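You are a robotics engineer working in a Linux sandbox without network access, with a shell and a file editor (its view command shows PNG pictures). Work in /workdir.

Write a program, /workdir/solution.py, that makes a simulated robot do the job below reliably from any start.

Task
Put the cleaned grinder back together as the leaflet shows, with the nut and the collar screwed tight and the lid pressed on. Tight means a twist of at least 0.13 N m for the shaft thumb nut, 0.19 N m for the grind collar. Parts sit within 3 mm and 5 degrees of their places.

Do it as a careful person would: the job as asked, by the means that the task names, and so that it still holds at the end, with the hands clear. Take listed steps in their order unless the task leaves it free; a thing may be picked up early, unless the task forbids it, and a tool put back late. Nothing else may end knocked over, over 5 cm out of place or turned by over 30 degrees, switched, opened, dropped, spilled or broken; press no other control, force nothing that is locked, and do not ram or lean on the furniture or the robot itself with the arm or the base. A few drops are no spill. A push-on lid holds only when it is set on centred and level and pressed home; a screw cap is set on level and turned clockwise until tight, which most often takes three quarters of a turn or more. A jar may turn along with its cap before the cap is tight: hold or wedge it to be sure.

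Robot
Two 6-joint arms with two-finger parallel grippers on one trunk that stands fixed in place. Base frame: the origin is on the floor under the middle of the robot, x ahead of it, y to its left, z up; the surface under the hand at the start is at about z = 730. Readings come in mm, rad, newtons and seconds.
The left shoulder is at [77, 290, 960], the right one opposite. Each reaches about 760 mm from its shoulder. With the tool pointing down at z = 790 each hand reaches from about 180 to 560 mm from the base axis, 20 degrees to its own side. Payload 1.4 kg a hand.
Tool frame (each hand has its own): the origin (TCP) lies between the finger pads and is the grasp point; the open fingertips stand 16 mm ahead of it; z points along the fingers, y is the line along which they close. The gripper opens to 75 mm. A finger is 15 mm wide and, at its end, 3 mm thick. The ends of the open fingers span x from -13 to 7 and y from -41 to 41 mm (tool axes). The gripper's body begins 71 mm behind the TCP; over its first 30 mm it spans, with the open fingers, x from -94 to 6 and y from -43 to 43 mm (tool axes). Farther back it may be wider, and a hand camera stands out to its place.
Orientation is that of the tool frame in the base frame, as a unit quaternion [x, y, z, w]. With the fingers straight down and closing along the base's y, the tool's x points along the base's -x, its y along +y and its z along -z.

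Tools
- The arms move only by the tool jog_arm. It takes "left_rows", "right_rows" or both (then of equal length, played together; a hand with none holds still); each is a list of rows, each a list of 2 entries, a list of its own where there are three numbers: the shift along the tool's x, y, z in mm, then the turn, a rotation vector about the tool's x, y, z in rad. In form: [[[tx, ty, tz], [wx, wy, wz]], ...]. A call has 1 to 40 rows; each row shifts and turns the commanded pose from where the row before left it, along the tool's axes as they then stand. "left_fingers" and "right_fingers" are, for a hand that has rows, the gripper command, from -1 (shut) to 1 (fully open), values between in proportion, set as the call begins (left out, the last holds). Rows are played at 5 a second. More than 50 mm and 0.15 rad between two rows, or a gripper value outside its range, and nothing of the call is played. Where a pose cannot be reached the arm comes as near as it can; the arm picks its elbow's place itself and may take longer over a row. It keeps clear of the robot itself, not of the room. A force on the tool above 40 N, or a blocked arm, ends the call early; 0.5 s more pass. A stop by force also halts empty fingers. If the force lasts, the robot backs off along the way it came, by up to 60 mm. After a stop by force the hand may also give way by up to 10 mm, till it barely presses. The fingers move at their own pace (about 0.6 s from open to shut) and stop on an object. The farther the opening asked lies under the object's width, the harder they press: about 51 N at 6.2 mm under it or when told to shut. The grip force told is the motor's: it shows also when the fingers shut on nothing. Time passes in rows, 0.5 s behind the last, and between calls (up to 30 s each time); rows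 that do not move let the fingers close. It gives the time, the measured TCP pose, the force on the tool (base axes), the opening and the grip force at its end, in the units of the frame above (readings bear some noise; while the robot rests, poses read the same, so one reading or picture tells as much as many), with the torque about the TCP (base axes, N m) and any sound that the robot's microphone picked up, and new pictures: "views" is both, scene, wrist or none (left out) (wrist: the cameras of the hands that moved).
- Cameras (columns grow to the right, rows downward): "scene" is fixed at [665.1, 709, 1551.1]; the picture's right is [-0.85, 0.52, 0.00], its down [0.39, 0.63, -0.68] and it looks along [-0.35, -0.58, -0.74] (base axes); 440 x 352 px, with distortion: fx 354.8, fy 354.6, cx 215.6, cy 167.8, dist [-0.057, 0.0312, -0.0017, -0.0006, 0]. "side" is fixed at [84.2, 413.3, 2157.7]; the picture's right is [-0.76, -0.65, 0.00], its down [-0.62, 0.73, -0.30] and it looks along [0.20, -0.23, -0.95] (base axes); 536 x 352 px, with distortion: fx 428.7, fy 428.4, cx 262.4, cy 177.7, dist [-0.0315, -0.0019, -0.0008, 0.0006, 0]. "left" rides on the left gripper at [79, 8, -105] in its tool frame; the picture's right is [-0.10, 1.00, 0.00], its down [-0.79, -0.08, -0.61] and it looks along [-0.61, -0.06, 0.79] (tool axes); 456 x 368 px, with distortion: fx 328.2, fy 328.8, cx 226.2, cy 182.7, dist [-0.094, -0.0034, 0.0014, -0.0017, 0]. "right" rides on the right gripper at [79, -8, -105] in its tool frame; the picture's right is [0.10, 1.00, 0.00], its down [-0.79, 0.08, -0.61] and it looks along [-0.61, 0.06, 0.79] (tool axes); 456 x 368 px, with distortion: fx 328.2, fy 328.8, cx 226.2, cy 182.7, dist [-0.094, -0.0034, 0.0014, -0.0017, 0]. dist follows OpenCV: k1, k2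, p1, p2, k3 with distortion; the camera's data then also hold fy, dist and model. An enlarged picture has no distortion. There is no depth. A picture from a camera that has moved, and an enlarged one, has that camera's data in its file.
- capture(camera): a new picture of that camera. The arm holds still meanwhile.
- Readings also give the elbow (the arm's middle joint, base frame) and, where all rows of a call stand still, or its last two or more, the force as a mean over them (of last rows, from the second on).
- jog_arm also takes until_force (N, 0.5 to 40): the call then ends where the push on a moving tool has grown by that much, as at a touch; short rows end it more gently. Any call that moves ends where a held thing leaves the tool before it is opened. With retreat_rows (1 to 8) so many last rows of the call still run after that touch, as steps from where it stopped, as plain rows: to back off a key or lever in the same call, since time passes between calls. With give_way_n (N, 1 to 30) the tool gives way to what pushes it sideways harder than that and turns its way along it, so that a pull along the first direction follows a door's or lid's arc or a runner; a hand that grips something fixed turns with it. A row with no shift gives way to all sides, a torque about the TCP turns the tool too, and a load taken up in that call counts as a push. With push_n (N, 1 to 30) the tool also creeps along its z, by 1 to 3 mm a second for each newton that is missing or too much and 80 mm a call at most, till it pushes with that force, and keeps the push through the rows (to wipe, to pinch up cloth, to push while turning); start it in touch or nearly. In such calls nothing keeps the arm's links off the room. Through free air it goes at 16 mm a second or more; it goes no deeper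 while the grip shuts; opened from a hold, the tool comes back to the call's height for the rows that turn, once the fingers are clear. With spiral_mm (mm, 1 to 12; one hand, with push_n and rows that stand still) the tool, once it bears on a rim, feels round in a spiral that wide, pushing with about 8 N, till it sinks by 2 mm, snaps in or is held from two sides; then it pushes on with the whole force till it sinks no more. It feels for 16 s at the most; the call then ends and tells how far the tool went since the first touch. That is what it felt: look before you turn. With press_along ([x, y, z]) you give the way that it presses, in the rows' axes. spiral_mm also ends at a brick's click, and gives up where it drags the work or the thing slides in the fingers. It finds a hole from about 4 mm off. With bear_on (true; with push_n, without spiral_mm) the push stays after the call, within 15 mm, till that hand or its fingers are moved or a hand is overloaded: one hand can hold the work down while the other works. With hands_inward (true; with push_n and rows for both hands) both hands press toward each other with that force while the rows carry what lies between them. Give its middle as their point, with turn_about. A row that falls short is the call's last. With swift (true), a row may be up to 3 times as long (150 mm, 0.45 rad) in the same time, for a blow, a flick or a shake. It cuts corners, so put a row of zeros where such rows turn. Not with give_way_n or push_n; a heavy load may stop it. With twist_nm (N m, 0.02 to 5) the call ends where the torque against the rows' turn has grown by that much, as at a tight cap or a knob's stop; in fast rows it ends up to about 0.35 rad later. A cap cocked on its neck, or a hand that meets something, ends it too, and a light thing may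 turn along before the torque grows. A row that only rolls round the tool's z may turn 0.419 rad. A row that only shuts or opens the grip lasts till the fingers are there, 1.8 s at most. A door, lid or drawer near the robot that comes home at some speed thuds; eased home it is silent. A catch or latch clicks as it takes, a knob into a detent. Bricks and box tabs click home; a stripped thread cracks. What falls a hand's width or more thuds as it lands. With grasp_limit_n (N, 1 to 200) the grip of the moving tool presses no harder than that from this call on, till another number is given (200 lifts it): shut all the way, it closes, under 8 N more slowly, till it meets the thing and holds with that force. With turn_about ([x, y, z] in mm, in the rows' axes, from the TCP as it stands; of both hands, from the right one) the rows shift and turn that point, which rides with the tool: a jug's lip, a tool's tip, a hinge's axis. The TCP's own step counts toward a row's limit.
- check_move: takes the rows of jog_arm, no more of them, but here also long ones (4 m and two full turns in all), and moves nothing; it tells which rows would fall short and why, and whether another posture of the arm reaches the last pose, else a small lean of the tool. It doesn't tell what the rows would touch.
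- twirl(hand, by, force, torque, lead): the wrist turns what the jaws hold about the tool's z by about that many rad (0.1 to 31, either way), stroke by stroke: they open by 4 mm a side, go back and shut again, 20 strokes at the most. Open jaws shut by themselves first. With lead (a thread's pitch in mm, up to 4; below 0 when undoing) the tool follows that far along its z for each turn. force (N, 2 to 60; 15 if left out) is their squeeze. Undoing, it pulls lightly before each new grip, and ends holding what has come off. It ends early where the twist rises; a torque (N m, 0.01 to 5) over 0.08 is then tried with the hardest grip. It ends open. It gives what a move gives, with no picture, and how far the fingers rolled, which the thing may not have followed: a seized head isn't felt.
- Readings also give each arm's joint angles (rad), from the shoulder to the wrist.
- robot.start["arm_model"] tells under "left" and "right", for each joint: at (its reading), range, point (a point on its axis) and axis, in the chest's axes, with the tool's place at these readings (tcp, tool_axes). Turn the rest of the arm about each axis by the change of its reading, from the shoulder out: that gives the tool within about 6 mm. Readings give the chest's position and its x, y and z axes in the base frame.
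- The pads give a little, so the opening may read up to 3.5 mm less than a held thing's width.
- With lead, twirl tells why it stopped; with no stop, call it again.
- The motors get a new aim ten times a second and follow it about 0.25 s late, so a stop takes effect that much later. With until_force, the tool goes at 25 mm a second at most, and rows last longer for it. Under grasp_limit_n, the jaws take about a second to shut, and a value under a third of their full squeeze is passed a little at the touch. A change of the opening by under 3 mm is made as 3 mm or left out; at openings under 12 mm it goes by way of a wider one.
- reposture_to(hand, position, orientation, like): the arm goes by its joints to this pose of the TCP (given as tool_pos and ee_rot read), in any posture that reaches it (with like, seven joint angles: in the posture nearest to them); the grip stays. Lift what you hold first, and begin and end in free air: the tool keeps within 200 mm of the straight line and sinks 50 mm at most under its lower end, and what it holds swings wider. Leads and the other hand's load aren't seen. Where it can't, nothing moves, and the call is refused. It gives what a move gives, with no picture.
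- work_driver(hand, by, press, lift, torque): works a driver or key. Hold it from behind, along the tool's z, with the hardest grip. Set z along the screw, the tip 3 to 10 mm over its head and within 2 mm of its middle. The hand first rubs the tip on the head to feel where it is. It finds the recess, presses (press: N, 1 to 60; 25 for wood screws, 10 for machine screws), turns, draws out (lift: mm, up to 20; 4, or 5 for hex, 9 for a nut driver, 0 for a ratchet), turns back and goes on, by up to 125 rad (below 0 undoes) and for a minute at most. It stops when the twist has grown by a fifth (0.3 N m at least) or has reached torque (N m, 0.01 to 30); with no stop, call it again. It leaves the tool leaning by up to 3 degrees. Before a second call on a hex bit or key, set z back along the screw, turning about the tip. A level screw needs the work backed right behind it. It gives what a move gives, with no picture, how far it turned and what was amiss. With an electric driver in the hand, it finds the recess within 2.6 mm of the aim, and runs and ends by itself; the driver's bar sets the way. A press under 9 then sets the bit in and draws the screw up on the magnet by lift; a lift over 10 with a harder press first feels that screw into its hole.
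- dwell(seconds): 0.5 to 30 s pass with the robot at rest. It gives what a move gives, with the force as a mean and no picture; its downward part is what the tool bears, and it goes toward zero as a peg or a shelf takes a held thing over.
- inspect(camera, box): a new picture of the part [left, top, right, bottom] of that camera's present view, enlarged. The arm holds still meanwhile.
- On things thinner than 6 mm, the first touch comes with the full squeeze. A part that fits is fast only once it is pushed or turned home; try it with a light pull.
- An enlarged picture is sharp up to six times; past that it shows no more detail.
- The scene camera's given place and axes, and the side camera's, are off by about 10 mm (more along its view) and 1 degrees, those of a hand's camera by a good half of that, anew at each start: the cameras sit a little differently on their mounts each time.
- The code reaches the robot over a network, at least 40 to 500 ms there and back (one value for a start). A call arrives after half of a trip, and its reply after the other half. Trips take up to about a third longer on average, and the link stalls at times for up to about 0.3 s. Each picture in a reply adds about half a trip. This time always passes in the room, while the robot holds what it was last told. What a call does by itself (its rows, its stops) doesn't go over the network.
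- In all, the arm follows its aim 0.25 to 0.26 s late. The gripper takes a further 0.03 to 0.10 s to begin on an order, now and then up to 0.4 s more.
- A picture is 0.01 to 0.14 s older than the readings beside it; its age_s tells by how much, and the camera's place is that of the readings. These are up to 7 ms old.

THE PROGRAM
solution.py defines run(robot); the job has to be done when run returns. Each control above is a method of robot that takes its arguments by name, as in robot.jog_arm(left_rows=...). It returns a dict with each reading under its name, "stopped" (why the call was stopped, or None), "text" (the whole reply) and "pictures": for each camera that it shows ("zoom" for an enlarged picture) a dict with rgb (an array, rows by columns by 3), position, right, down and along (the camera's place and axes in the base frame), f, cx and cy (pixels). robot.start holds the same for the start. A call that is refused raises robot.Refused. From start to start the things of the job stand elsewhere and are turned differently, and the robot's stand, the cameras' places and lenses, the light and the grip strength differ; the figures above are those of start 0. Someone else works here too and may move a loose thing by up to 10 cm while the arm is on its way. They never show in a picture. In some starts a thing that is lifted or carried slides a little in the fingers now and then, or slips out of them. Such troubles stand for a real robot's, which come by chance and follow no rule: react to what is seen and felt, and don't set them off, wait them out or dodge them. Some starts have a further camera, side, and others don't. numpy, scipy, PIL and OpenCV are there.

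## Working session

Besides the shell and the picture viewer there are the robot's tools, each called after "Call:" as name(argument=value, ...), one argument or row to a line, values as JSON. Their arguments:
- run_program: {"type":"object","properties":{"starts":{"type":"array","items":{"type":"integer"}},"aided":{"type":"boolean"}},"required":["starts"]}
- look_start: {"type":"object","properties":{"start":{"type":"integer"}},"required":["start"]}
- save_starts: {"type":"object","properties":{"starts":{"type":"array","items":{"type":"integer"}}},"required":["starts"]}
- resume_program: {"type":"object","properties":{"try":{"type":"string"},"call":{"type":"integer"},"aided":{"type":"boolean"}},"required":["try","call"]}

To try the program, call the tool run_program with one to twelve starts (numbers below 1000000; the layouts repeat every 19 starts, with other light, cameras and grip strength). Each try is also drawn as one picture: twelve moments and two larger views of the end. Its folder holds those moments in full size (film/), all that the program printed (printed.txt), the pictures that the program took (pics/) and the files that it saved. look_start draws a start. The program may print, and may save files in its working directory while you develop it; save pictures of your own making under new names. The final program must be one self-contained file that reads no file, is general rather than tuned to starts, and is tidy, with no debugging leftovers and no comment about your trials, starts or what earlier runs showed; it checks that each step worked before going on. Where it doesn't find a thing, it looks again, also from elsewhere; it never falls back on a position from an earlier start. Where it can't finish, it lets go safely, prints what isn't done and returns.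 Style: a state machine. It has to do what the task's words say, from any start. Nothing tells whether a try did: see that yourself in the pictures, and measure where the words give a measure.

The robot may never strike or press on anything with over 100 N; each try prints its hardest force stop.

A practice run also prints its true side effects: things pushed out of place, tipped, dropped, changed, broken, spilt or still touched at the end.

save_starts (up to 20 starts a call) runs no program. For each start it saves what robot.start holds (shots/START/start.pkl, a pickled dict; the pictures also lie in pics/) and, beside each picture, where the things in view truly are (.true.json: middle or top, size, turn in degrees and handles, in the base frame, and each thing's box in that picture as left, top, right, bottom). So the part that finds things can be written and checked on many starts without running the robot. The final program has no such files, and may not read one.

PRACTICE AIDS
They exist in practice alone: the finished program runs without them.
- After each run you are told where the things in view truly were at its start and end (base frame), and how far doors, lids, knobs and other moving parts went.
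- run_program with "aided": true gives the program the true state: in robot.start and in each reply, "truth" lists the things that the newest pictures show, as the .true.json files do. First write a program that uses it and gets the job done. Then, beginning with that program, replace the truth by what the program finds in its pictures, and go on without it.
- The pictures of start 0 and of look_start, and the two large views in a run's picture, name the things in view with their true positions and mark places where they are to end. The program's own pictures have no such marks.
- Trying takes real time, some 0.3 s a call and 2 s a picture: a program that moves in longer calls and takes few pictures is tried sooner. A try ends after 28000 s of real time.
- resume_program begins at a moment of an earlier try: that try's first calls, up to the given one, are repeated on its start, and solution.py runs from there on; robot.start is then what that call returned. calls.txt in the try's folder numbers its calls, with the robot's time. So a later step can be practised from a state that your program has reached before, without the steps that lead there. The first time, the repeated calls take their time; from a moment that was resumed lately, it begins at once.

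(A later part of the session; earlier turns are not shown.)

```bash
cd /workdir; cat src/d_vision.py src/e_belief.py
```

```text
# ---------------------------------------------------------------- pictures and model fitting

def sample(image, uv):
    """Bilinear samples of an image at points whose last axis is (column, row)."""
    flat = np.ascontiguousarray(uv, np.float32).reshape(-1, 2)
    padded = np.vstack([flat, np.zeros((-len(flat) % 256 + 256, 2), np.float32)]).reshape(-1, 256, 2)
    values = cv2.remap(image, padded, None, cv2.INTER_LINEAR, borderMode=cv2.BORDER_REPLICATE)
    return values.reshape(-1, *image.shape[2:])[:len(flat)].reshape(*uv.shape[:-1], *image.shape[2:])


def camera_frame(picture):
    axes = np.array([picture["right"], picture["down"], picture["along"]]).T
    return pose(Rotation.from_matrix(axes).as_matrix(), picture["position"])


class View:
    """An undistorted picture with its camera's pose: x to the right, y down, z along the view."""

    BINS = 8

    def __init__(self, picture, frame=None):
        self.rgb, self.f = picture["rgb"], picture["f"]
        self.middle = np.array([picture["cx"], picture["cy"]])
        if picture.get("dist") is not None:
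            lens, plain = (np.array([(self.f, 0, self.middle[0]), (0, fy, self.middle[1]), (0, 0, 1)])
                           for fy in (picture.get("fy", self.f), self.f))
            self.rgb = cv2.undistort(self.rgb, lens, np.array(picture["dist"], float), None, plain)
        self.told = camera_frame(picture)
        self.frame = self.told if frame is None else frame
        self.size = np.array(self.rgb.shape[1::-1])
        self.tone = cv2.GaussianBlur(np.log(self.rgb.astype(np.float32) + 30) * 100, (0, 0), 0.7)
        self.covers = []
        self.responses = {}

    @property
    def eye(self):
        return self.frame[:3, 3]

    def project(self, points):
        local = apply(inverse(self.frame), points)
        return self.middle + self.f * local[..., :2] / np.maximum(local[..., 2:], 1e-3)

    def ray(self, uv):
        flat = (np.asarray(uv, float) - self.middle) / self.f
        return unit(np.concatenate([flat, np.ones_like(flat[..., :1])], -1) @ self.frame[:3, :3].T)

    def ground(self, uv, z):
        ray = self.ray(uv)
        return self.eye + ray * ((z - self.eye[2]) / ray[..., 2:])

    def holds(self, uv, border=2):
        return ((uv >= border) & (uv <= self.size - 1 - border)).all(axis=-1)

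    def scale(self, points):
        """Pixels to the millimetre at points."""
        return self.f / np.maximum((points - self.eye) @ self.frame[:3, 2], 1.0)

    def covered(self, points, covers=()):
        """Which points lie behind the things given as (shape, pose, margin)."""
        hidden = np.zeros(len(points), bool)
        for shape, frame, margin in [*self.covers, *covers]:
            back = inverse(frame)
            hidden[~hidden] = shape.hides(apply(back, points[~hidden]), apply(back, self.eye), margin)
        return hidden

    def normals(self, points, tangents):
        uv = self.project(points)
        along = self.project(points + 0.05 * tangents) - uv
        return uv, unit(along)[:, ::-1] * (1, -1), np.linalg.norm(along, axis=1) / 0.05

    def edges(self, shape, frame, covers=(), border=2):
        """The shape's edges that show, in its own frame."""
        eye = apply(inverse(frame), self.eye)
        points, tangents = shape.edges_from(eye)
        placed = apply(frame, points)
        uv, _, stretch = self.normals(placed, tangents @ frame[:3, :3].T)
        keep = self.holds(uv, border) & (stretch > 0.3 * self.scale(placed))
        keep[keep] = ~shape.hides(points[keep], eye)
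        keep[keep] = ~self.covered(placed[keep], covers)
        return points[keep], tangents[keep]

    def response(self, shrink):
        """For each direction, how much edge there is at or next to each pixel of the shrunk picture."""
        if shrink not in self.responses:
            tone = cv2.GaussianBlur(self.tone, (0, 0), 0.3 + 0.25 * shrink)
            dx, dy = (cv2.Sobel(tone, cv2.CV_32F, *order, scale=1 / 8) for order in ((1, 0), (0, 1)))
            xx, yy, xy = (dx * dx).mean(axis=2), (dy * dy).mean(axis=2), (dx * dy).mean(axis=2)
            strength = np.sqrt(xx + yy)
            angle = 0.5 * np.arctan2(2 * xy, xx - yy)
            grid = np.stack(np.meshgrid(*map(np.arange, self.size)), -1)
            across = np.stack([np.cos(angle), np.sin(angle)], -1)
            crest = (strength >= sample(strength, grid + across)) & (strength >= sample(strength, grid - across))
            strength = crest * strength ** 2 / (strength ** 2 + 2.5 ** 2)
            maps = []
            for k in range(self.BINS):
                layer = strength * np.maximum(np.cos(2 * angle - 2 * math.pi * k / self.BINS), 0) ** 3
                layer = cv2.dilate(layer.astype(np.float32), np.ones((shrink | 1, shrink | 1)))[::shrink, ::shrink]
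                layer = np.maximum(layer, 0.7 * cv2.dilate(layer, np.ones((3, 3))))
                maps.append(layer - 0.6 * cv2.blur(layer, (13, 13)))
            self.responses[shrink] = np.array(maps)
        return self.responses[shrink]

    def slide(self, points, tangents, reach, shrink=2):
        """Score of edges for each shift in the picture of up to `reach` pixels, and the shifts."""
        maps = self.response(shrink)
        r = max(1, round(reach / shrink))
        uv, normal, _ = self.normals(points, tangents)
        bins = np.round(np.arctan2(normal[:, 1], normal[:, 0]) / math.pi * self.BINS).astype(int) % self.BINS
        total = np.zeros((2 * r + 1, 2 * r + 1), np.float32)
        for (u, v), k in zip(np.round(uv / shrink).astype(int).tolist(), bins.tolist()):
            left, top = max(u - r, 0), max(v - r, 0)
            patch = maps[k, top:max(v + r + 1, 0), left:max(u + r + 1, 0)]
            total[top - v + r:top - v + r + patch.shape[0], left - u + r:left - u + r + patch.shape[1]] += patch
        return total / max(len(uv), 12), np.arange(-r, r + 1) * shrink

    def crests(self, uv, normal, reach):
        """Offsets along the normals at which the colour changes most, and how clear each is."""
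        steps = np.arange(-reach - 1.5, reach + 2)
        tangent = normal[:, ::-1] * (1, -1)
        grid = (uv[:, None, None] + steps[:, None, None] * normal[:, None, None]
                + np.array([-1.5, 0, 1.5])[:, None] * tangent[:, None, None])
        profile = sample(self.tone, grid).mean(axis=2)
        slope = np.sqrt((np.diff(profile, axis=1) ** 2).mean(axis=2))
        before, here, after = slope[:, :-2], slope[:, 1:-1], slope[:, 2:]
        crest = (here > before) & (here >= after)
        offsets = steps[1:-2] + 0.5 + 0.5 * (before - after) / np.minimum(before - 2 * here + after, -1e-6) * crest
        return offsets, crest * here ** 2 / (here ** 2 + 3.0 ** 2)


def match(view, points, tangents, width):
    """For each edge point: its normal in the picture, the offset to the likeliest crest, and its weight."""
    uv, normal, _ = view.normals(points, tangents)
    offsets, clear = view.crests(uv, normal, math.ceil(2.5 * width))
    weights = clear * np.exp(-0.5 * (offsets / width) ** 2)
    best = weights.argmax(axis=1)
    rows = np.arange(len(uv))
    return normal, offsets[rows, best], weights[rows, best] * view.holds(uv)


class Fit:
    """A shape's pose as fitted to a picture; `info` is what the picture alone tells about it."""

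    def __init__(self, frame, score, count, info):
        self.frame, self.score, self.count, self.info = frame, score, count, info


def refine(view, shape, frame, spread, prior=None, covers=(), widths=(4, 2.5, 1.6, 1.1)):
    """Fit a shape's pose to the edges in a picture.

    The pose is drawn toward `prior`, with the given spreads of its six freedoms (or their information matrix).
    """
    prior = frame if prior is None else prior
    spread = np.asarray(spread, float)
    stiffness = np.diag(spread ** -2.0) if spread.ndim == 1 else spread
    info = np.zeros((6, 6))
    for stage, width in enumerate(widths):
        if stage in (0, len(widths) - 2):
            points, tangents = view.edges(shape, frame, covers)
            if len(points) < 8:
                return Fit(frame, 0.0, len(points), info)
        for _ in range(3):
            placed = apply(frame, points)
            normal, offset, weight = match(view, placed, tangents @ frame[:3, :3].T, width)
            local = apply(inverse(view.frame), placed)
            pull = np.c_[normal, -(normal * local[:, :2]).sum(axis=1) / local[:, 2]] * (view.f / local[:, 2:])
            pull = pull @ view.frame[:3, :3].T @ frame[:3, :3]
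            jacobian = np.c_[pull, np.cross(points, pull)]
            weight = weight * min(1, 60 / len(points)) / max(0.6 * width, 0.8) ** 2
            info = jacobian.T @ (jacobian * weight[:, None])
            off = inverse(prior) @ frame
            step = np.linalg.solve(info + stiffness,
                                   jacobian.T @ (weight * offset) - stiffness @ np.r_[off[:3, 3], rotvec(off)])
            frame = frame @ twist(step)
    score = match(view, apply(frame, points), tangents @ frame[:3, :3].T, widths[-1])[2].mean()
    return Fit(frame, float(score), len(points), info)


def search(view, shape, guesses, reach, covers=(), keep=3, level=False):
    """The likeliest poses among guesses that may each be off by `reach` mm across the view.

    With `level` they are moved in their own height, else at their distance from the camera.
    """
    found = []
    for frame in guesses:
        points, tangents = view.edges(shape, frame, covers, border=-1000)
        if len(points) < 8:
            continue
        every = max(1, len(points) // 160)
        points, tangents = apply(frame, points[::every]), tangents[::every] @ frame[:3, :3].T
        middle = points.mean(axis=0)
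        scale = view.scale(middle)
        total, shifts = view.slide(points, tangents, reach * scale, int(np.clip(round(0.7 * scale), 1, 3)))
        rows, columns = np.nonzero(total == cv2.dilate(total, np.ones((7, 7))))
        for i in np.argsort(-total[rows, columns])[:keep]:
            uv = view.project(middle) + (shifts[columns[i]], shifts[rows[i]])
            ray = view.ray(uv)
            if level:
                place = view.ground(uv, middle[2])
            else:
                place = view.eye + ray * view.f / scale / (ray @ view.frame[:3, 2])
            found.append((float(total[rows[i], columns[i]]), shift(*(place - middle)) @ frame))
    return [frame for _, frame in sorted(found, key=lambda item: -item[0])[:keep]]


def variants(shape, cov, centre):
    """Small turns about a point that cover the doubt about a shape's rotation."""
    step = np.clip(4 / norm((shape.high - shape.low)[:2]), 0.06, 0.14)
    span = min(2.2 * math.sqrt(cov[5, 5]), shape.period / 2)
    turns = [np.outer(np.arange(-(span // step), span // step + 1) * step, UP)]
    values, axes = np.linalg.eigh(cov[3:5, 3:5])
    for value, axis in zip(values, axes.T):
        count = 2.2 * math.sqrt(max(value, 0)) // 0.18
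        turns.append(np.outer(np.arange(-count, count + 1) * 0.18, np.r_[axis, 0]))
    return [shift(*centre) @ spin(*(a + b)) @ spin(*yaw) @ shift(*-centre) for yaw, a, b in itertools.product(*turns)]


# ---------------------------------------------------------------- what is known, and how well

def adjoint(frame):
    """Takes a small shift and turn in a frame's own axes to those of the frame that it is given in."""
    turn, place = frame[:3, :3], frame[:3, 3]
    result = np.zeros((6, 6))
    result[:3, :3] = result[3:, 3:] = turn
    result[:3, 3:] = np.cross(place, turn.T).T
    return result


def untwist(frame):
    return np.r_[frame[:3, 3], rotvec(frame)]


def variance(spread, pivot=None):
    """Covariance from spreads; those of a pose may be given for turns about a pivot."""
    cov = np.diag(np.square(np.asarray(spread, float)))
    return cov if pivot is None else adjoint(shift(*pivot)) @ cov @ adjoint(shift(*pivot)).T


class Belief:
    """One Kalman filter over the errors of both arms and cameras and the poses of all things."""

    def __init__(self):
        self.mean, self.cov = np.zeros(0), np.zeros((0, 0))

    def add(self, mean, spread):
        span = slice(len(self.mean), len(self.mean) + len(mean))
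        self.mean, self.cov = np.r_[self.mean, mean], linalg.block_diag(self.cov, variance(spread))
        return span

    def rewrite(self, span, jacobian, noise):
        """The errors in a span become this mix of the present ones, with some fresh noise."""
        cross = jacobian @ self.cov
        own = cross @ jacobian.T + noise
        self.cov[span], self.cov[:, span] = cross, cross.T
        self.cov[span, span] = own

    def fade(self, span, kept, spread):
        """A drifting error keeps only a share of itself."""
        self.mean[span] *= kept
        self.rewrite(span, kept * np.eye(len(self.mean))[span], (1 - kept ** 2) * variance(spread))

    def constrain(self, jacobian, miss, spread):
        """Learn that a mix of the errors should grow by `miss`."""
        cross = jacobian @ self.cov
        gain = np.linalg.solve(cross @ jacobian.T + variance(spread), cross).T
        self.mean = self.mean + gain @ miss
        self.cov = self.cov - gain @ cross

    def doubt(self, thing, origin, ray=np.zeros(3)):
        """Covariance of one pose as seen from another."""
        jacobian = thing.jacobian_from(origin, ray)
        return jacobian @ self.cov @ jacobian.T

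    def observe(self, thing, camera, ray, seen, info, noise):
        """Take in a pose, seen along a ray, that was fitted under this filter's own prediction plus `noise`."""
        start = self.mean.copy()
        for _ in range(3):
            jacobian = thing.jacobian_from(camera, ray)
            cross = jacobian @ self.cov
            total = cross @ jacobian.T + noise
            miss = untwist(inverse(thing.apparent(ray)) @ camera.frame @ seen) + jacobian @ (self.mean - start)
            self.mean = start + cross.T @ np.linalg.solve(total, miss)
        cov = self.cov - cross.T @ np.linalg.solve(np.eye(6) + info @ total, info) @ cross
        self.cov = (cov + cov.T) / 2


class Thing:
    """Something with an uncertain pose, in the room or fixed to a holder.

    Its model may be a little too large or too small, so that it seems farther or nearer than it is.
    """

    def __init__(self, belief, kind, local, spread, holder=None):
        self.belief, self.kind, self.anchor, self.holder = belief, kind, local, holder
        self.span = belief.add(np.zeros(6), spread)
        self.size = belief.add([0], [0.002 + 0.3 / norm(self.shape.high - self.shape.low) if kind in SHAPES else 0.001])

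    @property
    def shape(self):
        return SHAPES[self.kind]

    @property
    def local(self):
        return self.anchor @ twist(self.belief.mean[self.span])

    @property
    def frame(self):
        return self.holder.frame @ self.local if self.holder else self.local

    @property
    def middle(self):
        return apply(self.frame, (self.shape.low + self.shape.high) / 2)

    def apparent(self, ray):
        """The pose that it seems to have to a camera whose ray to it, in its own axes, is this one."""
        return self.frame @ shift(*(ray * self.belief.mean[self.size]))

    def jacobian(self):
        """How the pose, in its own axes, depends on the filter's errors."""
        result = np.eye(len(self.belief.mean))[self.span]
        return result + adjoint(inverse(self.local)) @ self.holder.jacobian() if self.holder else result

    def jacobian_from(self, origin, ray=np.zeros(3)):
        result = self.jacobian()
        result[:3, self.size] = ray[:, None]
        return result - adjoint(inverse(self.frame) @ origin.frame) @ origin.jacobian() if origin else result

    def put(self, frame, spread, holder=None):
        """Forget the old pose for this one."""
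        self.holder, self.anchor = holder, inverse(holder.frame) @ frame if holder else frame
        self.belief.mean[self.span] = 0
        self.belief.rewrite(self.span, np.zeros((6, len(self.belief.mean))), variance(spread))

    def hand_over(self, holder, spread, pivot=None):
        """From now on it is fixed to another holder; it may have shifted by `spread` meanwhile."""
        frame, jacobian = self.frame, self.jacobian_from(holder)
        self.holder, self.anchor = holder, inverse(holder.frame) @ frame if holder else frame
        self.belief.mean[self.span] = 0
        self.belief.rewrite(self.span, jacobian, variance(spread, pivot))

    def loosen(self, spread, pivot=None):
        self.hand_over(self.holder, spread, pivot)
```

```bash
cd /workdir; cat src/f_arm.py src/g_room.py src/h_bench.py
```

```text
# ---------------------------------------------------------------- the arms

class Setback(Exception):
    """A step did not work out; the state machine decides what to do next."""


def probes(shape):
    """Points on a shape's edges, as balls without size."""
    points = shape.points[::max(1, len(shape.points) // 150)]
    return np.c_[points, np.zeros(len(points))]


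def moved(frame, balls):
    return np.c_[apply(frame, balls[:, :3]), balls[:, 3]]


class Arm:
    """One arm: where its hand truly is, and how it is moved.

    `q` are the joint angles as read.  The errors between them and the true pose are the stand's
    shift and turn, an offset for each joint, the sag of four joints, and a drift for the rest.
    """

    DRIFT = np.array([0.8, 0.8, 0.8, 0.002, 0.002, 0.002])
    ERRORS = np.r_[8, 8, 5, 0.015, 0.015, 0.01, 0.002, 0.01, 0.01, 0.05, 0.05, 0.05, 5e-4, 5e-4, 0.005, 0.006, DRIFT]
    SAG = (0.0006, 0.0003, 0.006, 0.015)
    STIFFNESS = np.array([80, 80, 80, 10, 10, 10])
    MASSES = np.array([1.47, 0.98, 0.47, 0.4, 0.7])
    LAG = np.array([2, 4, 5, 3, 3, 3]) * 1e-3
    WIND_UP = np.array([24, 48, 36, 36, 36, 36]) * 1e-3
    GIRTH = [45] * 10 + [55, 48]
    RUN_UP = 22.0

    def __init__(self, robot, side, belief):
        self.robot, self.side, self.belief = robot, side, belief
        self.chain = Chain(robot.start["arm_model"][side], np.round(robot.start["chest position"]))
        self.span = belief.add(np.r_[np.zeros(12), self.SAG, np.zeros(6)], self.ERRORS)
        self.told = self.aim = self.told_in(robot.start)
        self.adrift, self.load, self.play, self.bias, self.played = True, None, 0.0, np.zeros(3), 0
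        self.read(robot.start)
        belief.constrain(self.jacobian()[:3], apply(inverse(self.frame), self.told[:3, 3]), [5] * 3)
        outward = np.sign(self.chain.base[1])
        self.home = hand_down(self.chain.base * (1, 1, 0) + (300, 130 * outward, 1000), 0.4 * outward, 15 * DEG)
        self.lens = robot.start["pictures"][side]
        mount = inverse(self.told) @ camera_frame(self.lens)
        self.camera = Thing(belief, "camera", mount, (3.6, 3.6, 7.7, 0.007, 0.007, 0.007), self)
        self.fingers = Thing(belief, "fingers", np.eye(4), (0.1, 0.1, 0.1, 0.002, 0.002, 0.002), self)

    def told_in(self, reply):
        return pose(Rotation.from_quat(reply[f"{self.side}_ee_rot"]).as_matrix(), reply[f"{self.side}_tool_pos"])

    def read(self, reply):
        self.angles = reply[f"{self.side}_joint angles"]
        self.gap = float(reply[f"{self.side}_finger_gap"])
        self.torque = np.array(reply[f"{self.side}_wrist_torque"])
        self.note(self.told_in(reply))

    def note(self, told):
        distance, angle = gap_between(self.told, told)
        if distance + 250 * angle > 0.3:
            self.belief.fade(slice(self.span.stop - 6, self.span.stop),
                             math.exp(-(distance + 250 * angle + 2) / 120), self.DRIFT)
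        self.told = told
        self.q, aimed = self.chain.solve(told), self.chain.solve(self.aim)
        if self.q is None:
            self.q = np.array(self.angles)[Chain.JOINTS]
        if aimed is not None and not self.adrift:
            self.play = -0.002 * np.clip((aimed[0] - self.q[0]) / 0.003, -1, 1)

    # The error model

    def weights(self, q):
        """Torques of gravity on the four joints that sag."""
        points, axes, tool = self.chain.links(q)
        wrist = apply(tool, self.chain.wrist)
        centres = np.array([(points[1] + points[2]) / 2, 0.55 * points[2] + 0.45 * points[3],
                            (points[3] + wrist) / 2, wrist, apply(tool, (-44, 0, -100))])
        arms = [self.MASSES[j - 1:] @ (centres[j - 1:] - points[j]) for j in range(1, 5)]
        return (np.cross(arms, -9.81e-3 * UP) * axes[1:5]).sum(axis=1)

    def bend(self, q):
        errors = self.belief.mean[self.span]
        return errors[6:12] + np.r_[self.play, errors[12:16] * self.weights(q), 0]

    def ends(self):
        """The errors before and behind the joints, as poses."""
        errors, base = self.belief.mean[self.span], self.chain.base
        return shift(*base) @ twist(errors[:6]) @ shift(*-base), twist(errors[16:])

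    def frame_at(self, q):
        stand, drift = self.ends()
        return stand @ self.chain.forward(q + self.bend(q)) @ drift

    @property
    def frame(self):
        return self.frame_at(self.q)

    def joints_for(self, frame):
        """The readings at which the hand truly has this pose; None out of reach."""
        stand, drift = self.ends()
        true = self.chain.solve(inverse(stand) @ frame @ inverse(drift))
        return None if true is None else true - self.bend(true - self.belief.mean[self.span][6:12])

    def jacobian(self):
        points, axes, tool = self.chain.links(self.q + self.bend(self.q))
        joints = adjoint(inverse(tool)) @ np.c_[np.cross(points, axes), axes].T
        result = np.zeros((6, len(self.belief.mean)))
        result[:, self.span] = np.c_[adjoint(inverse(tool) @ shift(*self.chain.base)), joints,
                                     joints[:, 1:5] * self.weights(self.q), np.eye(6)]
        return result

    def balls(self, q, gap=None, frame=None):
        """The arm as balls (x, y, z, radius): coarse and as read, or, given a gap, with the true hand in detail."""
        points, _, tool = self.chain.links(q)
        frame = tool if gap is None else frame
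        links = np.vstack([np.linspace(points[1], points[2], 6), np.linspace(points[2], points[3], 6)[1:], points[4]])
        hand = COARSE_HAND if gap is None else hand_balls(round(gap))
        return np.vstack([np.c_[links, self.GIRTH], moved(frame, hand)])

    def load_balls(self):
        return moved(self.load.local, probes(self.load.shape)) if self.load else None

    # Moving

    def rows(self, aims):
        """Rows of jog_arm through these commanded poses, and the pose after each."""
        rows, poses = [], [self.aim]
        for aim in aims:
            start = poses[-1]
            distance, angle = gap_between(start, aim)
            count = max(1, math.ceil(distance / 48), math.ceil(angle / 0.145))
            for k in range(count):
                poses.append(between(start, aim, (k + 1) / count))
                step = untwist(inverse(poses[-2]) @ poses[-1])
                rows.append([step[:3].tolist(), step[3:].tolist()])
        return rows, poses[1:]

    def jog(self, aims, gap=None, **options):
        """Play commanded poses.  Returns the last reply; `adrift` tells that the aim is no longer known."""
        rows, poses = self.rows(aims)
        self.played += len(rows)
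        if gap is not None:
            options[f"{self.side}_fingers"] = float(np.clip(gap / 37.5 - 1, -1, 1))
        for i in range(0, len(rows), 40):
            reply = self.robot.jog_arm(**{f"{self.side}_rows": rows[i:i + 40]}, **options)
            cut_short = bool(reply["stopped"]) or "out of reach" in reply["text"]
            self.aim = poses[:i + 40][-1]
            self.adrift = self.adrift or cut_short or "push_n" in options
            self.read(reply)
            if cut_short or "push_n" in options:
                self.aim = self.told
                break
        return reply

    def follow(self, path, gap=None, **options):
        """Play joint angles; a move that is cut short is a setback."""
        reply = self.jog([self.chain.forward(q) for q in path], gap, **options)
        if reply["stopped"] or "out of reach" in reply["text"]:
            raise Setback(f"the {self.side} arm was stopped: {reply['stopped'] or 'out of reach'}")

    def paced(self, path):
        """A closely spaced path thinned to rows as long as allowed, slowing toward both ends."""
        path = np.vstack([self.q, path])
        poses = [self.chain.forward(q) for q in path]
        lengths = np.cumsum([0] + [max(np.divide(gap_between(a, b), (46, 0.14))) for a, b in zip(poses, poses[1:])])
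        marks = np.cumsum(np.r_[0.5, np.ones(math.ceil(lengths[-1] + 0.1) - 1), 0.4, 0.15, 0])
        return np.array([np.interp(marks * lengths[-1] / marks[-1], lengths, joint) for joint in path.T]).T

    def objection(self, path):
        """Why the robot would not go through these joint angles; empty if it would."""
        poses = [self.aim] + [self.chain.forward(q) for q in path[::math.ceil(len(path) / 40)]]
        steps = [untwist(inverse(a) @ b) for a, b in zip(poses, poses[1:])]
        try:
            reply = self.robot.check_move(**{f"{self.side}_rows": [[s[:3].tolist(), s[3:].tolist()] for s in steps]})
        except self.robot.Refused:
            return ""
        return reply.get(f"{self.side} hand would fall short") or ""

    def regain(self):
        """In free air: make sure of the commanded pose, which is lost at a stop and creeps over many rows."""
        if self.adrift or self.played > 150:
            self.aim = self.told if self.adrift else self.aim
            try:
                self.read(self.robot.reposture_to(
                    hand=self.side, position=self.aim[:3, 3].tolist(), like=list(self.angles),
                    orientation=Rotation.from_matrix(self.aim[:3, :3]).as_quat().tolist()))
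                self.adrift, self.played = False, 0
            except self.robot.Refused:
                pass

    def grip(self, gap, force=200):
        self.jog([self.aim], gap, grasp_limit_n=force)

    def line(self, goal, way, heights):
        """Joint angles for poses that lie back from a goal by these heights."""
        path = [self.joints_for(shift(*(np.asarray(way) * height)) @ goal) for height in heights]
        if min(self.chain.slack(q) for q in path) < 0:
            raise Setback(f"the {self.side} arm cannot reach there")

    def glide(self, goal, way, gain, **options):
        """Come in to a pose against the direction `way`, with each joint turning one way so that its lag repeats.

        What the hand misses by is made up for in the next glide.
        """
        shares = np.array([0.5, 1, 1, 0.7, 0.4, 0.15, 0, 0, 0])
        path = self.line(shift(*self.bias) @ goal, way, self.RUN_UP * np.array([0.7, 1, 1, 0.85, 0.7, 0.5, 0.3, 0.12, 0]))
        signs = np.where(path[-1] - path[1] > -2e-3, 1, -1)
        extra = signs * np.maximum(self.WIND_UP - signs * (path[-1] - path[1]), 0)
        self.follow(path - shares[:, None] * extra + signs * self.LAG, **options)
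        self.bias = np.clip(self.bias + gain * np.clip(goal[:3, 3] - self.frame[:3, 3], -4, 4), -6, 6)

    def advance(self, goal, step=3.0, **options):
        """Go straight on to a pose near by, keeping the lag that the joints have."""
        count = math.ceil(gap_between(self.frame, goal)[0] / step)
        offset = goal[:3, 3] - self.frame[:3, 3]
        path = self.line(self.frame, offset, np.arange(count + 1) / count)
        self.follow(path[1:] - path[0] + self.chain.solve(self.aim), **options)

    def settle(self, goal, gaps, within):
        """Bring an empty hand to a pose near by.  Going from one gap to the other shakes the joints free of friction."""
        for _ in range(4):
            aim = shift(*self.bias) @ goal
            count = math.ceil(gap_between(self.frame, aim)[0] / 8 + 0.01)
            self.follow(self.line(aim, self.frame[:3, 3] - aim[:3, 3], np.arange(count)[::-1] / count), gaps[0])
            self.grip(gaps[1])
            miss = goal[:3, 3] - self.frame[:3, 3]
            if norm(miss @ goal[:3, :3] * (1, 0.5, 1)) < within:
                break
            self.bias = np.clip(self.bias + 0.5 * miss, -5, 5)
            within *= 1.15

    def line_up(self, goal, way, height, within, look=lambda: None, **options):
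        """Come to rest at a height over goal(), at most `within` to its side, with the joints ready to go on."""
        looked = None
        for gain in (0.8, 0.5, 0.4, 0.4):
            self.glide(shift(*(height * way)) @ goal(), way, gain, **options)
            if looked is None or gap_between(looked, self.frame)[0] > 3:
                looked = self.frame
                look()
            if norm(np.cross(goal()[:3, 3] - self.frame[:3, 3], way)) < within:
                break
            within *= 1.25

    def slide(self, offset, step=10.0, gap=None, **options):
        """Move straight by an offset in the base frame."""
        count = math.ceil(norm(offset) / step)
        path = self.line(self.frame, offset, np.arange(1, count + 1) / count)
        self.follow(path + self.LAG * np.clip((path[-1] - self.q) / 0.01, -1, 1), gap, **options)

    def withdraw(self, way, length):
        """Move away in a direction, drawing the hand back as well where the reach is short."""
        for back in (0, 0.7, 2, 10):
            offset = length * unit(way - back * self.frame[:3, 2])
            if self.chain.slack(self.joints_for(shift(*offset) @ self.frame)) > 0:
                return self.slide(offset)

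    def wiggle(self, goal, radius, force):
        """Press with a force at a pose while circling ever wider about its upright, and come back to it."""
        shares = np.r_[np.linspace(0.3, 1, 18), np.linspace(1, 0, 9), 0]
        angles = RANDOM.uniform(0, TURN) + np.arange(len(shares)) * 0.8
        offsets = radius * shares[:, None] * np.c_[np.cos(angles), np.sin(angles), 0 * angles]
        lean = self.lean(PAD, force)
        self.follow([self.line(goal, offset, [1])[0] + lean for offset in offsets])

    def lean(self, point, force):
        """How far the joints are told to go on so that a point of the hand presses with a force."""
        points, axes, _ = self.chain.links(self.q)
        torques = (np.cross(apply(self.told, point) - points, force) * axes).sum(axis=1) / 1000
        return torques * (1 / self.STIFFNESS + np.r_[0, self.SAG, 0])


# ---------------------------------------------------------------- keeping clear

class Room:
    """What one arm has to keep clear of: the table, the things, the robot's trunk and the other arm."""

    MARGIN = 14.0

    def __init__(self, arm, placed, other=None):
        """`placed` are (shape, pose) pairs, `other` the balls of the other arm."""
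        self.arm, self.other = arm, other
        self.solids = [(shape, inverse(frame)) for shape, frame in placed]
        corners = np.array([apply(frame, list(itertools.product(*zip(shape.low, shape.high)))) for shape, frame in placed])
        self.lows, self.highs = corners.reshape(-1, 8, 3).min(axis=1), corners.reshape(-1, 8, 3).max(axis=1)

    def spaces(self, frames, balls, cap=MARGIN):
        """For each pose, the least distance from balls carried there to the table and the things."""
        frames = np.reshape(frames, (-1, 4, 4))
        points = (balls[:, :3] @ frames[:, :3, :3].transpose(0, 2, 1) + frames[:, None, :3, 3]).reshape(-1, 3)
        radii = np.tile(balls[:, 3], len(frames))
        least = np.minimum(points[:, 2] - radii - TABLE, cap)
        low, high = (points.T - radii).min(axis=1) - cap, (points.T + radii).max(axis=1) + cap
        for i in np.nonzero(((self.lows < high) & (self.highs > low)).all(axis=1))[0]:
            shape, back = self.solids[i]
            least = np.minimum(least, shape.distance(apply(back, points), cap + radii) - radii)
        return least.reshape(len(frames), -1).min(axis=1)

    def from_robot(self, q):
        """The least distance from the robot's stand and from the other arm."""
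        balls = self.arm.balls(q)[6:]
        least = (SHAPES["trunk"].distance(balls[:, :3], 120) - balls[:, 3]).min() + 6
        if self.other is not None:
            least = min(least, (cdist(balls[:, :3], self.other[:, :3]) - balls[:, 3:] - self.other[:, 3]).min())
        return float(least)

    def clearance(self, q, gap, load=None, cap=MARGIN, frame=None):
        """The room round the arm at these joint angles; `load` are the balls of what it holds."""
        frame = self.arm.frame_at(q) if frame is None else frame
        balls = self.arm.balls(q, gap, frame)
        if load is not None:
            balls = np.vstack([balls, moved(frame, load)])
        return min(self.spaces(np.eye(4), balls, cap)[0], self.from_robot(q))

    def at(self, frame, gap, load=None, cap=MARGIN, slack=0.04):
        """The room round the arm with the hand at a pose; far below zero out of reach."""
        q = self.arm.joints_for(frame)
        return self.clearance(q, gap, load, cap, frame) if self.arm.chain.slack(q) > slack else -100.0

    def routes(self, goal, gap, load=None):
        """Clear ways from where the arm is to a goal, as closely spaced joint angles; the plainest first."""
        chain, start = self.arm.chain, self.arm.q
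        ends = [(chain.forward(q)[:3, 3], self.clearance(q, gap, load)) for q in (start, goal)]

        def steps(a, b):
            return np.linspace(a, b, 2 + int(np.abs((b - a) * (30, 30, 25, 17, 14, 10)).max()))[1:]

        def free(q):
            place = chain.forward(q)[:3, 3]
            need = min([self.MARGIN] + [room + 0.15 * norm(place - end) for end, room in ends]) - 1.5
            return chain.slack(q) > 0 and self.clearance(q, gap, load) >= need

        def raised(q, by):
            if not by:
                return q
            tool = chain.forward(q)
            inward = unit(np.r_[(chain.base - tool[:3, 3])[:2], 0])
            tries = [chain.solve(shift(*(by * (UP + k * inward))) @ tool) for k in (0, 0.4, 0.8)]
            return next((q for q in tries if chain.slack(q) > 0.02), q - by / 450 * np.array([0, 1, 0, 0, 0, 0]))

        rises = sorted(itertools.product((0, 40, 90, 150, 220, 290), repeat=2), key=sum)
        ways = itertools.chain(
            ([raised(start, a), raised(goal, b)] for a, b in rises),
            ([raised(start, a), raised((start + goal) / 2, 150) + RANDOM.normal(0, 0.3, 6), raised(goal, b)]
             for a, b in RANDOM.choice((0, 40, 90, 150), (80, 2))))
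        tested = {}
        for way in ways:
            legs = [(a, b) for a, b in zip([start, *way], [*way, goal]) if a is not b]
            for a, b in legs:
                key = a.tobytes() + b.tobytes()
                if key not in tested:
                    tested[key] = all(free(q) for q in RANDOM.permutation(steps(a, b)))
                if not tested[key]:
                    break
            else:
                yield np.vstack([steps(a, b) for a, b in legs])


# ---------------------------------------------------------------- the bench: looking and travelling

class Bench:
    """Both arms, the things on the table, and what the hand cameras tell about them."""

    SHARPEST = 6.5

    def __init__(self, robot):
        self.robot, self.belief = robot, Belief()
        self.arms = [Arm(robot, side, self.belief) for side in ("left", "right")]
        self.things = []
        for arm in self.arms:
            self.calibrate(arm, robot.start["pictures"][arm.side])

    def other(self, arm):
        return self.arms[1 - self.arms.index(arm)]

    def add(self, kind, frame, spread):
        self.things.append(Thing(self.belief, kind, frame, spread))
        return self.things[-1]

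    def room(self, arm, skip=(), also=(), alone=False):
        other = self.other(arm)
        placed = [(thing.shape, thing.frame) for thing in self.things if thing is not arm.load and thing not in skip]
        return Room(arm, placed + list(also), None if alone else other.balls(other.q))

    def go(self, arm, frame, gap=None):
        """Bring the hand to a pose through free air.  Tells whether there was a way."""
        arm.regain()
        goal, room = arm.joints_for(frame), self.room(arm)
        if arm.chain.slack(goal) < 0:
            raise Setback(f"the {arm.side} arm cannot reach there")
        for path in itertools.islice(room.routes(goal, max(gap or 0, arm.gap), arm.load_balls()), 0, 24, 3):
            path = arm.paced(path)
            if min(room.from_robot(q) for q in path) > 32 or not arm.objection(path):
                arm.bias = np.zeros(3)
                arm.follow(path, gap)
                return True
        return False

    def park(self, arm):
        return gap_between(arm.frame, arm.home)[0] > 30 and self.go(arm, arm.home)

    def travel(self, arm, frame, gap=None):
        """Bring the hand to a pose; the other arm makes way if it has to."""
        goal = arm.joints_for(frame)
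        if goal is not None and self.room(arm).from_robot(goal) < min(30, self.room(arm, alone=True).from_robot(goal)):
            self.park(self.other(arm))
        if not (self.go(arm, frame, gap) or self.park(self.other(arm)) and self.go(arm, frame, gap)):
            raise Setback(f"no clear way for the {arm.side} arm")

    # Pictures

    def snap(self, arm, points=None, spare=0.0):
        """A picture from a hand, enlarged so that it just holds these points with some millimetres to spare."""
        lens = arm.lens
        size, middle = np.array(lens["rgb"].shape[1::-1]), np.array([lens["cx"], lens["cy"]])
        box = np.r_[0, 0, size]
        if points is not None:
            local = apply(inverse(arm.camera.frame), points)
            depth = max(float(np.median(local[:, 2])), 50.0)
            flat = np.clip(local[:, :2] / np.maximum(local[:, 2:], 20), -0.8, 0.8)
            uv = middle + lens["f"] * flat * (1 + lens["dist"][0] * (flat ** 2).sum(axis=1, keepdims=True))
            low, high = uv.min(axis=0) - spare * lens["f"] / depth, uv.max(axis=0) + spare * lens["f"] / depth
            low, high = np.clip(low, 0, size), np.clip(high, 0, size)
            half = size / 2 * min(1, max(((high - low) / size).max(), lens["f"] / depth / self.SHARPEST, 1 / 6))
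            centre = np.clip((low + high) / 2, half, size - half)
            box = np.r_[centre - half, centre + half]
        picture = self.robot.inspect(camera=arm.side, box=np.round(box).astype(int).tolist())["pictures"]["zoom"]
        arm.note(camera_frame(picture) @ inverse(arm.camera.anchor))
        return View(picture, arm.camera.frame)

    def panorama(self, arm):
        """All that a hand's camera sees, twice as sharp: four enlarged pictures put together."""
        lens = arm.lens
        size = np.array(lens["rgb"].shape[1::-1])
        whole = dict(f=2 * lens["f"], cx=2 * lens["cx"], cy=2 * lens["cy"], rgb=np.zeros((*2 * size[::-1], 3), np.uint8))
        for corner in itertools.product((0, 0.48), repeat=2):
            box = np.r_[size * corner, size * np.add(corner, 0.52)]
            tile = self.robot.inspect(camera=arm.side, box=np.round(box).astype(int).tolist())["pictures"]["zoom"]
            scale = whole["f"] / tile["f"]
            warp = np.array([(scale, 0, whole["cx"] - scale * tile["cx"]), (0, scale, whole["cy"] - scale * tile["cy"])])
            cv2.warpAffine(tile["rgb"], warp, tuple(2 * size), whole["rgb"], cv2.INTER_CUBIC, cv2.BORDER_TRANSPARENT)
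        arm.note(camera_frame(tile) @ inverse(arm.camera.anchor))
        return View({**tile, **whole}, arm.camera.frame)

    def covers(self, but=None, hands=None):
        """What may hide a thing, as (shape, pose, margin)."""
        things = [(thing.shape, thing.frame, 0.3) for thing in self.things if thing is not but and thing.kind != "board"]
        hands = [(hand_shape(round(arm.gap)), arm.frame, 0.8) for arm in (self.arms if hands is None else hands)]
        return things + hands + [(SHAPES["trunk"], np.eye(4), 2.0)]

    def fit(self, view, camera, thing, shape=None, covers=None, sketch=None):
        """Find a thing near where it is expected and take that in; a sketch of its outline may lead the way.

        Returns the fit; False if it is not found, None if it does not show from there.
        """
        view.frame = camera.frame
        shape, frame = shape or thing.shape, thing.frame
        covers = self.covers(thing) if covers is None else covers
        points = view.edges(shape, frame, covers)[0]
        if len(points) < 12:
            return None
        centre, size = points.mean(axis=0), 2 * norm(points.std(axis=0))
        ray = centre - apply(inverse(frame), view.eye)
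        noise = variance([0.1] * 3 + [0.001 + 0.25 / size] * 3, centre)
        noise[:3, :3] += np.outer(ray, ray) * (0.003 if thing.kind in ("body", "fingers") else 0.004 + 0.2 / size) ** 2
        frame, cov = thing.apparent(ray), self.belief.doubt(thing, camera, ray) + noise
        there = adjoint(shift(*-centre))[:3]
        there, along = there @ cov @ there.T, unit(ray)
        across = np.eye(3) - np.outer(along, along)
        reach, depth = 3 * math.sqrt(np.linalg.eigvalsh(across @ there @ across)[-1]), math.sqrt(along @ there @ along)
        depths = (0, -1.3 * depth, 1.3 * depth) if depth * size * view.scale(frame[:3, 3]) ** 2 > 4 * view.f else (0,)
        guesses = [frame @ shift(*(along * d)) @ turn for d in depths
                   for turn in variants(shape, cov, centre * (0, 0, 1) if shape.period < TURN else centre)]
        starts, stiffness = [frame], np.linalg.inv(cov)
        if sketch:
            starts += [refine(sketch, shape, frame, stiffness, frame, covers, (first, 14, 8, 4, 2.5)).frame for first in (20, 45)]
        elif reach * view.scale(apply(frame, centre)) > 4 or len(guesses) > 1:
            guesses = [guesses[i] for i in RANDOM.permutation(len(guesses))[:150]]
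            starts += search(view, shape, guesses, reach, covers, keep=3 + len(guesses) // 15)
        fits = [refine(view, shape, start, stiffness, frame, covers) for start in starts]
        misses = [untwist(inverse(frame) @ fit.frame) for fit in fits]
        merits = [fit.score - 0.004 * miss @ stiffness @ miss for fit, miss in zip(fits, misses)]
        best = fits[int(np.argmax(merits))]
        if max(merits) < max(0.38 if thing.kind == "spring" else 0.45, 0.16 + 2 / math.sqrt(best.count + 1)):
            return False
        self.belief.observe(thing, camera, ray, inverse(view.frame) @ best.frame, best.info, noise)
        return best

    def calibrate(self, arm, picture):
        """Learn where the camera sits from the fingers that it sees."""
        return self.fit(View(picture), arm.camera, arm.fingers, hand_shape(round(arm.gap, 1)), ())

    def sight(self, arm, things, points=None, spare=6.0):
        """Look at things, and tell for each whether it was found."""
        if points is None:
            points = np.vstack([apply(thing.frame, thing.shape.points) for thing in things])
        spread = max(math.sqrt(np.diag(self.belief.doubt(thing, arm.camera))[:3].max()) for thing in things)
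        view = self.snap(arm, points, spare + 2.5 * spread)
        return [self.fit(view, arm.camera, thing) for thing in things]

    def showing(self, points, eye, but=None, hands=()):
        """The share of these points that no thing and none of these hands hides from a place."""
        hidden = np.zeros(len(points), bool)
        for shape, frame, margin in self.covers(but, hands):
            back = inverse(frame)
            hidden[~hidden] = shape.hides(apply(back, points[~hidden]), apply(back, eye), margin)
        return 1 - hidden.mean()

    def in_sight(self, arm, thing):
        """Whether enough of a thing should show to a hand's camera."""
        points = apply(thing.frame, probes(thing.shape)[::3, :3])
        local = apply(inverse(arm.camera.frame), points)
        inside = (np.abs(local[:, :2]) < local[:, 2:] * (0.66, 0.53)).all(axis=1)
        return inside.mean() > 0.5 and inside.mean() * self.showing(points[inside], arm.camera.frame[:3, 3], thing, self.arms) > 0.35

    def viewpoint(self, arm, point, distances, merit, pitches=(15, 0, 30, 42, -15), apart=24):
        """The best clear pose with the camera on a point, a little below the fingertips; merit(eye) is 0 to 1."""
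        room, radial = self.room(arm), heading(point - arm.chain.base)
        choices = sorted((0.12 * i + 0.04 * k + 0.1 * abs(yaw), distance, pitch, radial + yaw)
                         for i, distance in enumerate(distances) for k, pitch in enumerate(pitches)
                         for yaw in np.arange(-90, 91, 15) * DEG)
        best, most = None, -0.3
        for cost, distance, pitch, yaw in choices:
            if 1 - cost <= most:
                break
            frame = hand_down(point, yaw, pitch * DEG) @ shift(*-apply(arm.camera.local, distance * unit((0, -0.2, 1))))
            if room.at(frame, arm.gap, arm.load_balls(), 25) >= 24 and room.from_robot(arm.joints_for(frame)) > apart:
                worth = merit(apply(frame, arm.camera.local[:3, 3]))
                if worth > 0.2 and worth - cost > most:
                    best, most = frame, worth - cost
        return best

    def visit(self, arm, thing, distances=(190, 250, 330)):
        """Go where a thing shows well, and look at it."""
        points = apply(thing.frame, probes(thing.shape)[::4, :3])
        frame = self.viewpoint(arm, thing.middle, distances, lambda eye: self.showing(points, eye, thing))
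        if frame is None:
            return None
        self.travel(arm, frame)
        return self.sight(arm, [thing])[0]
```

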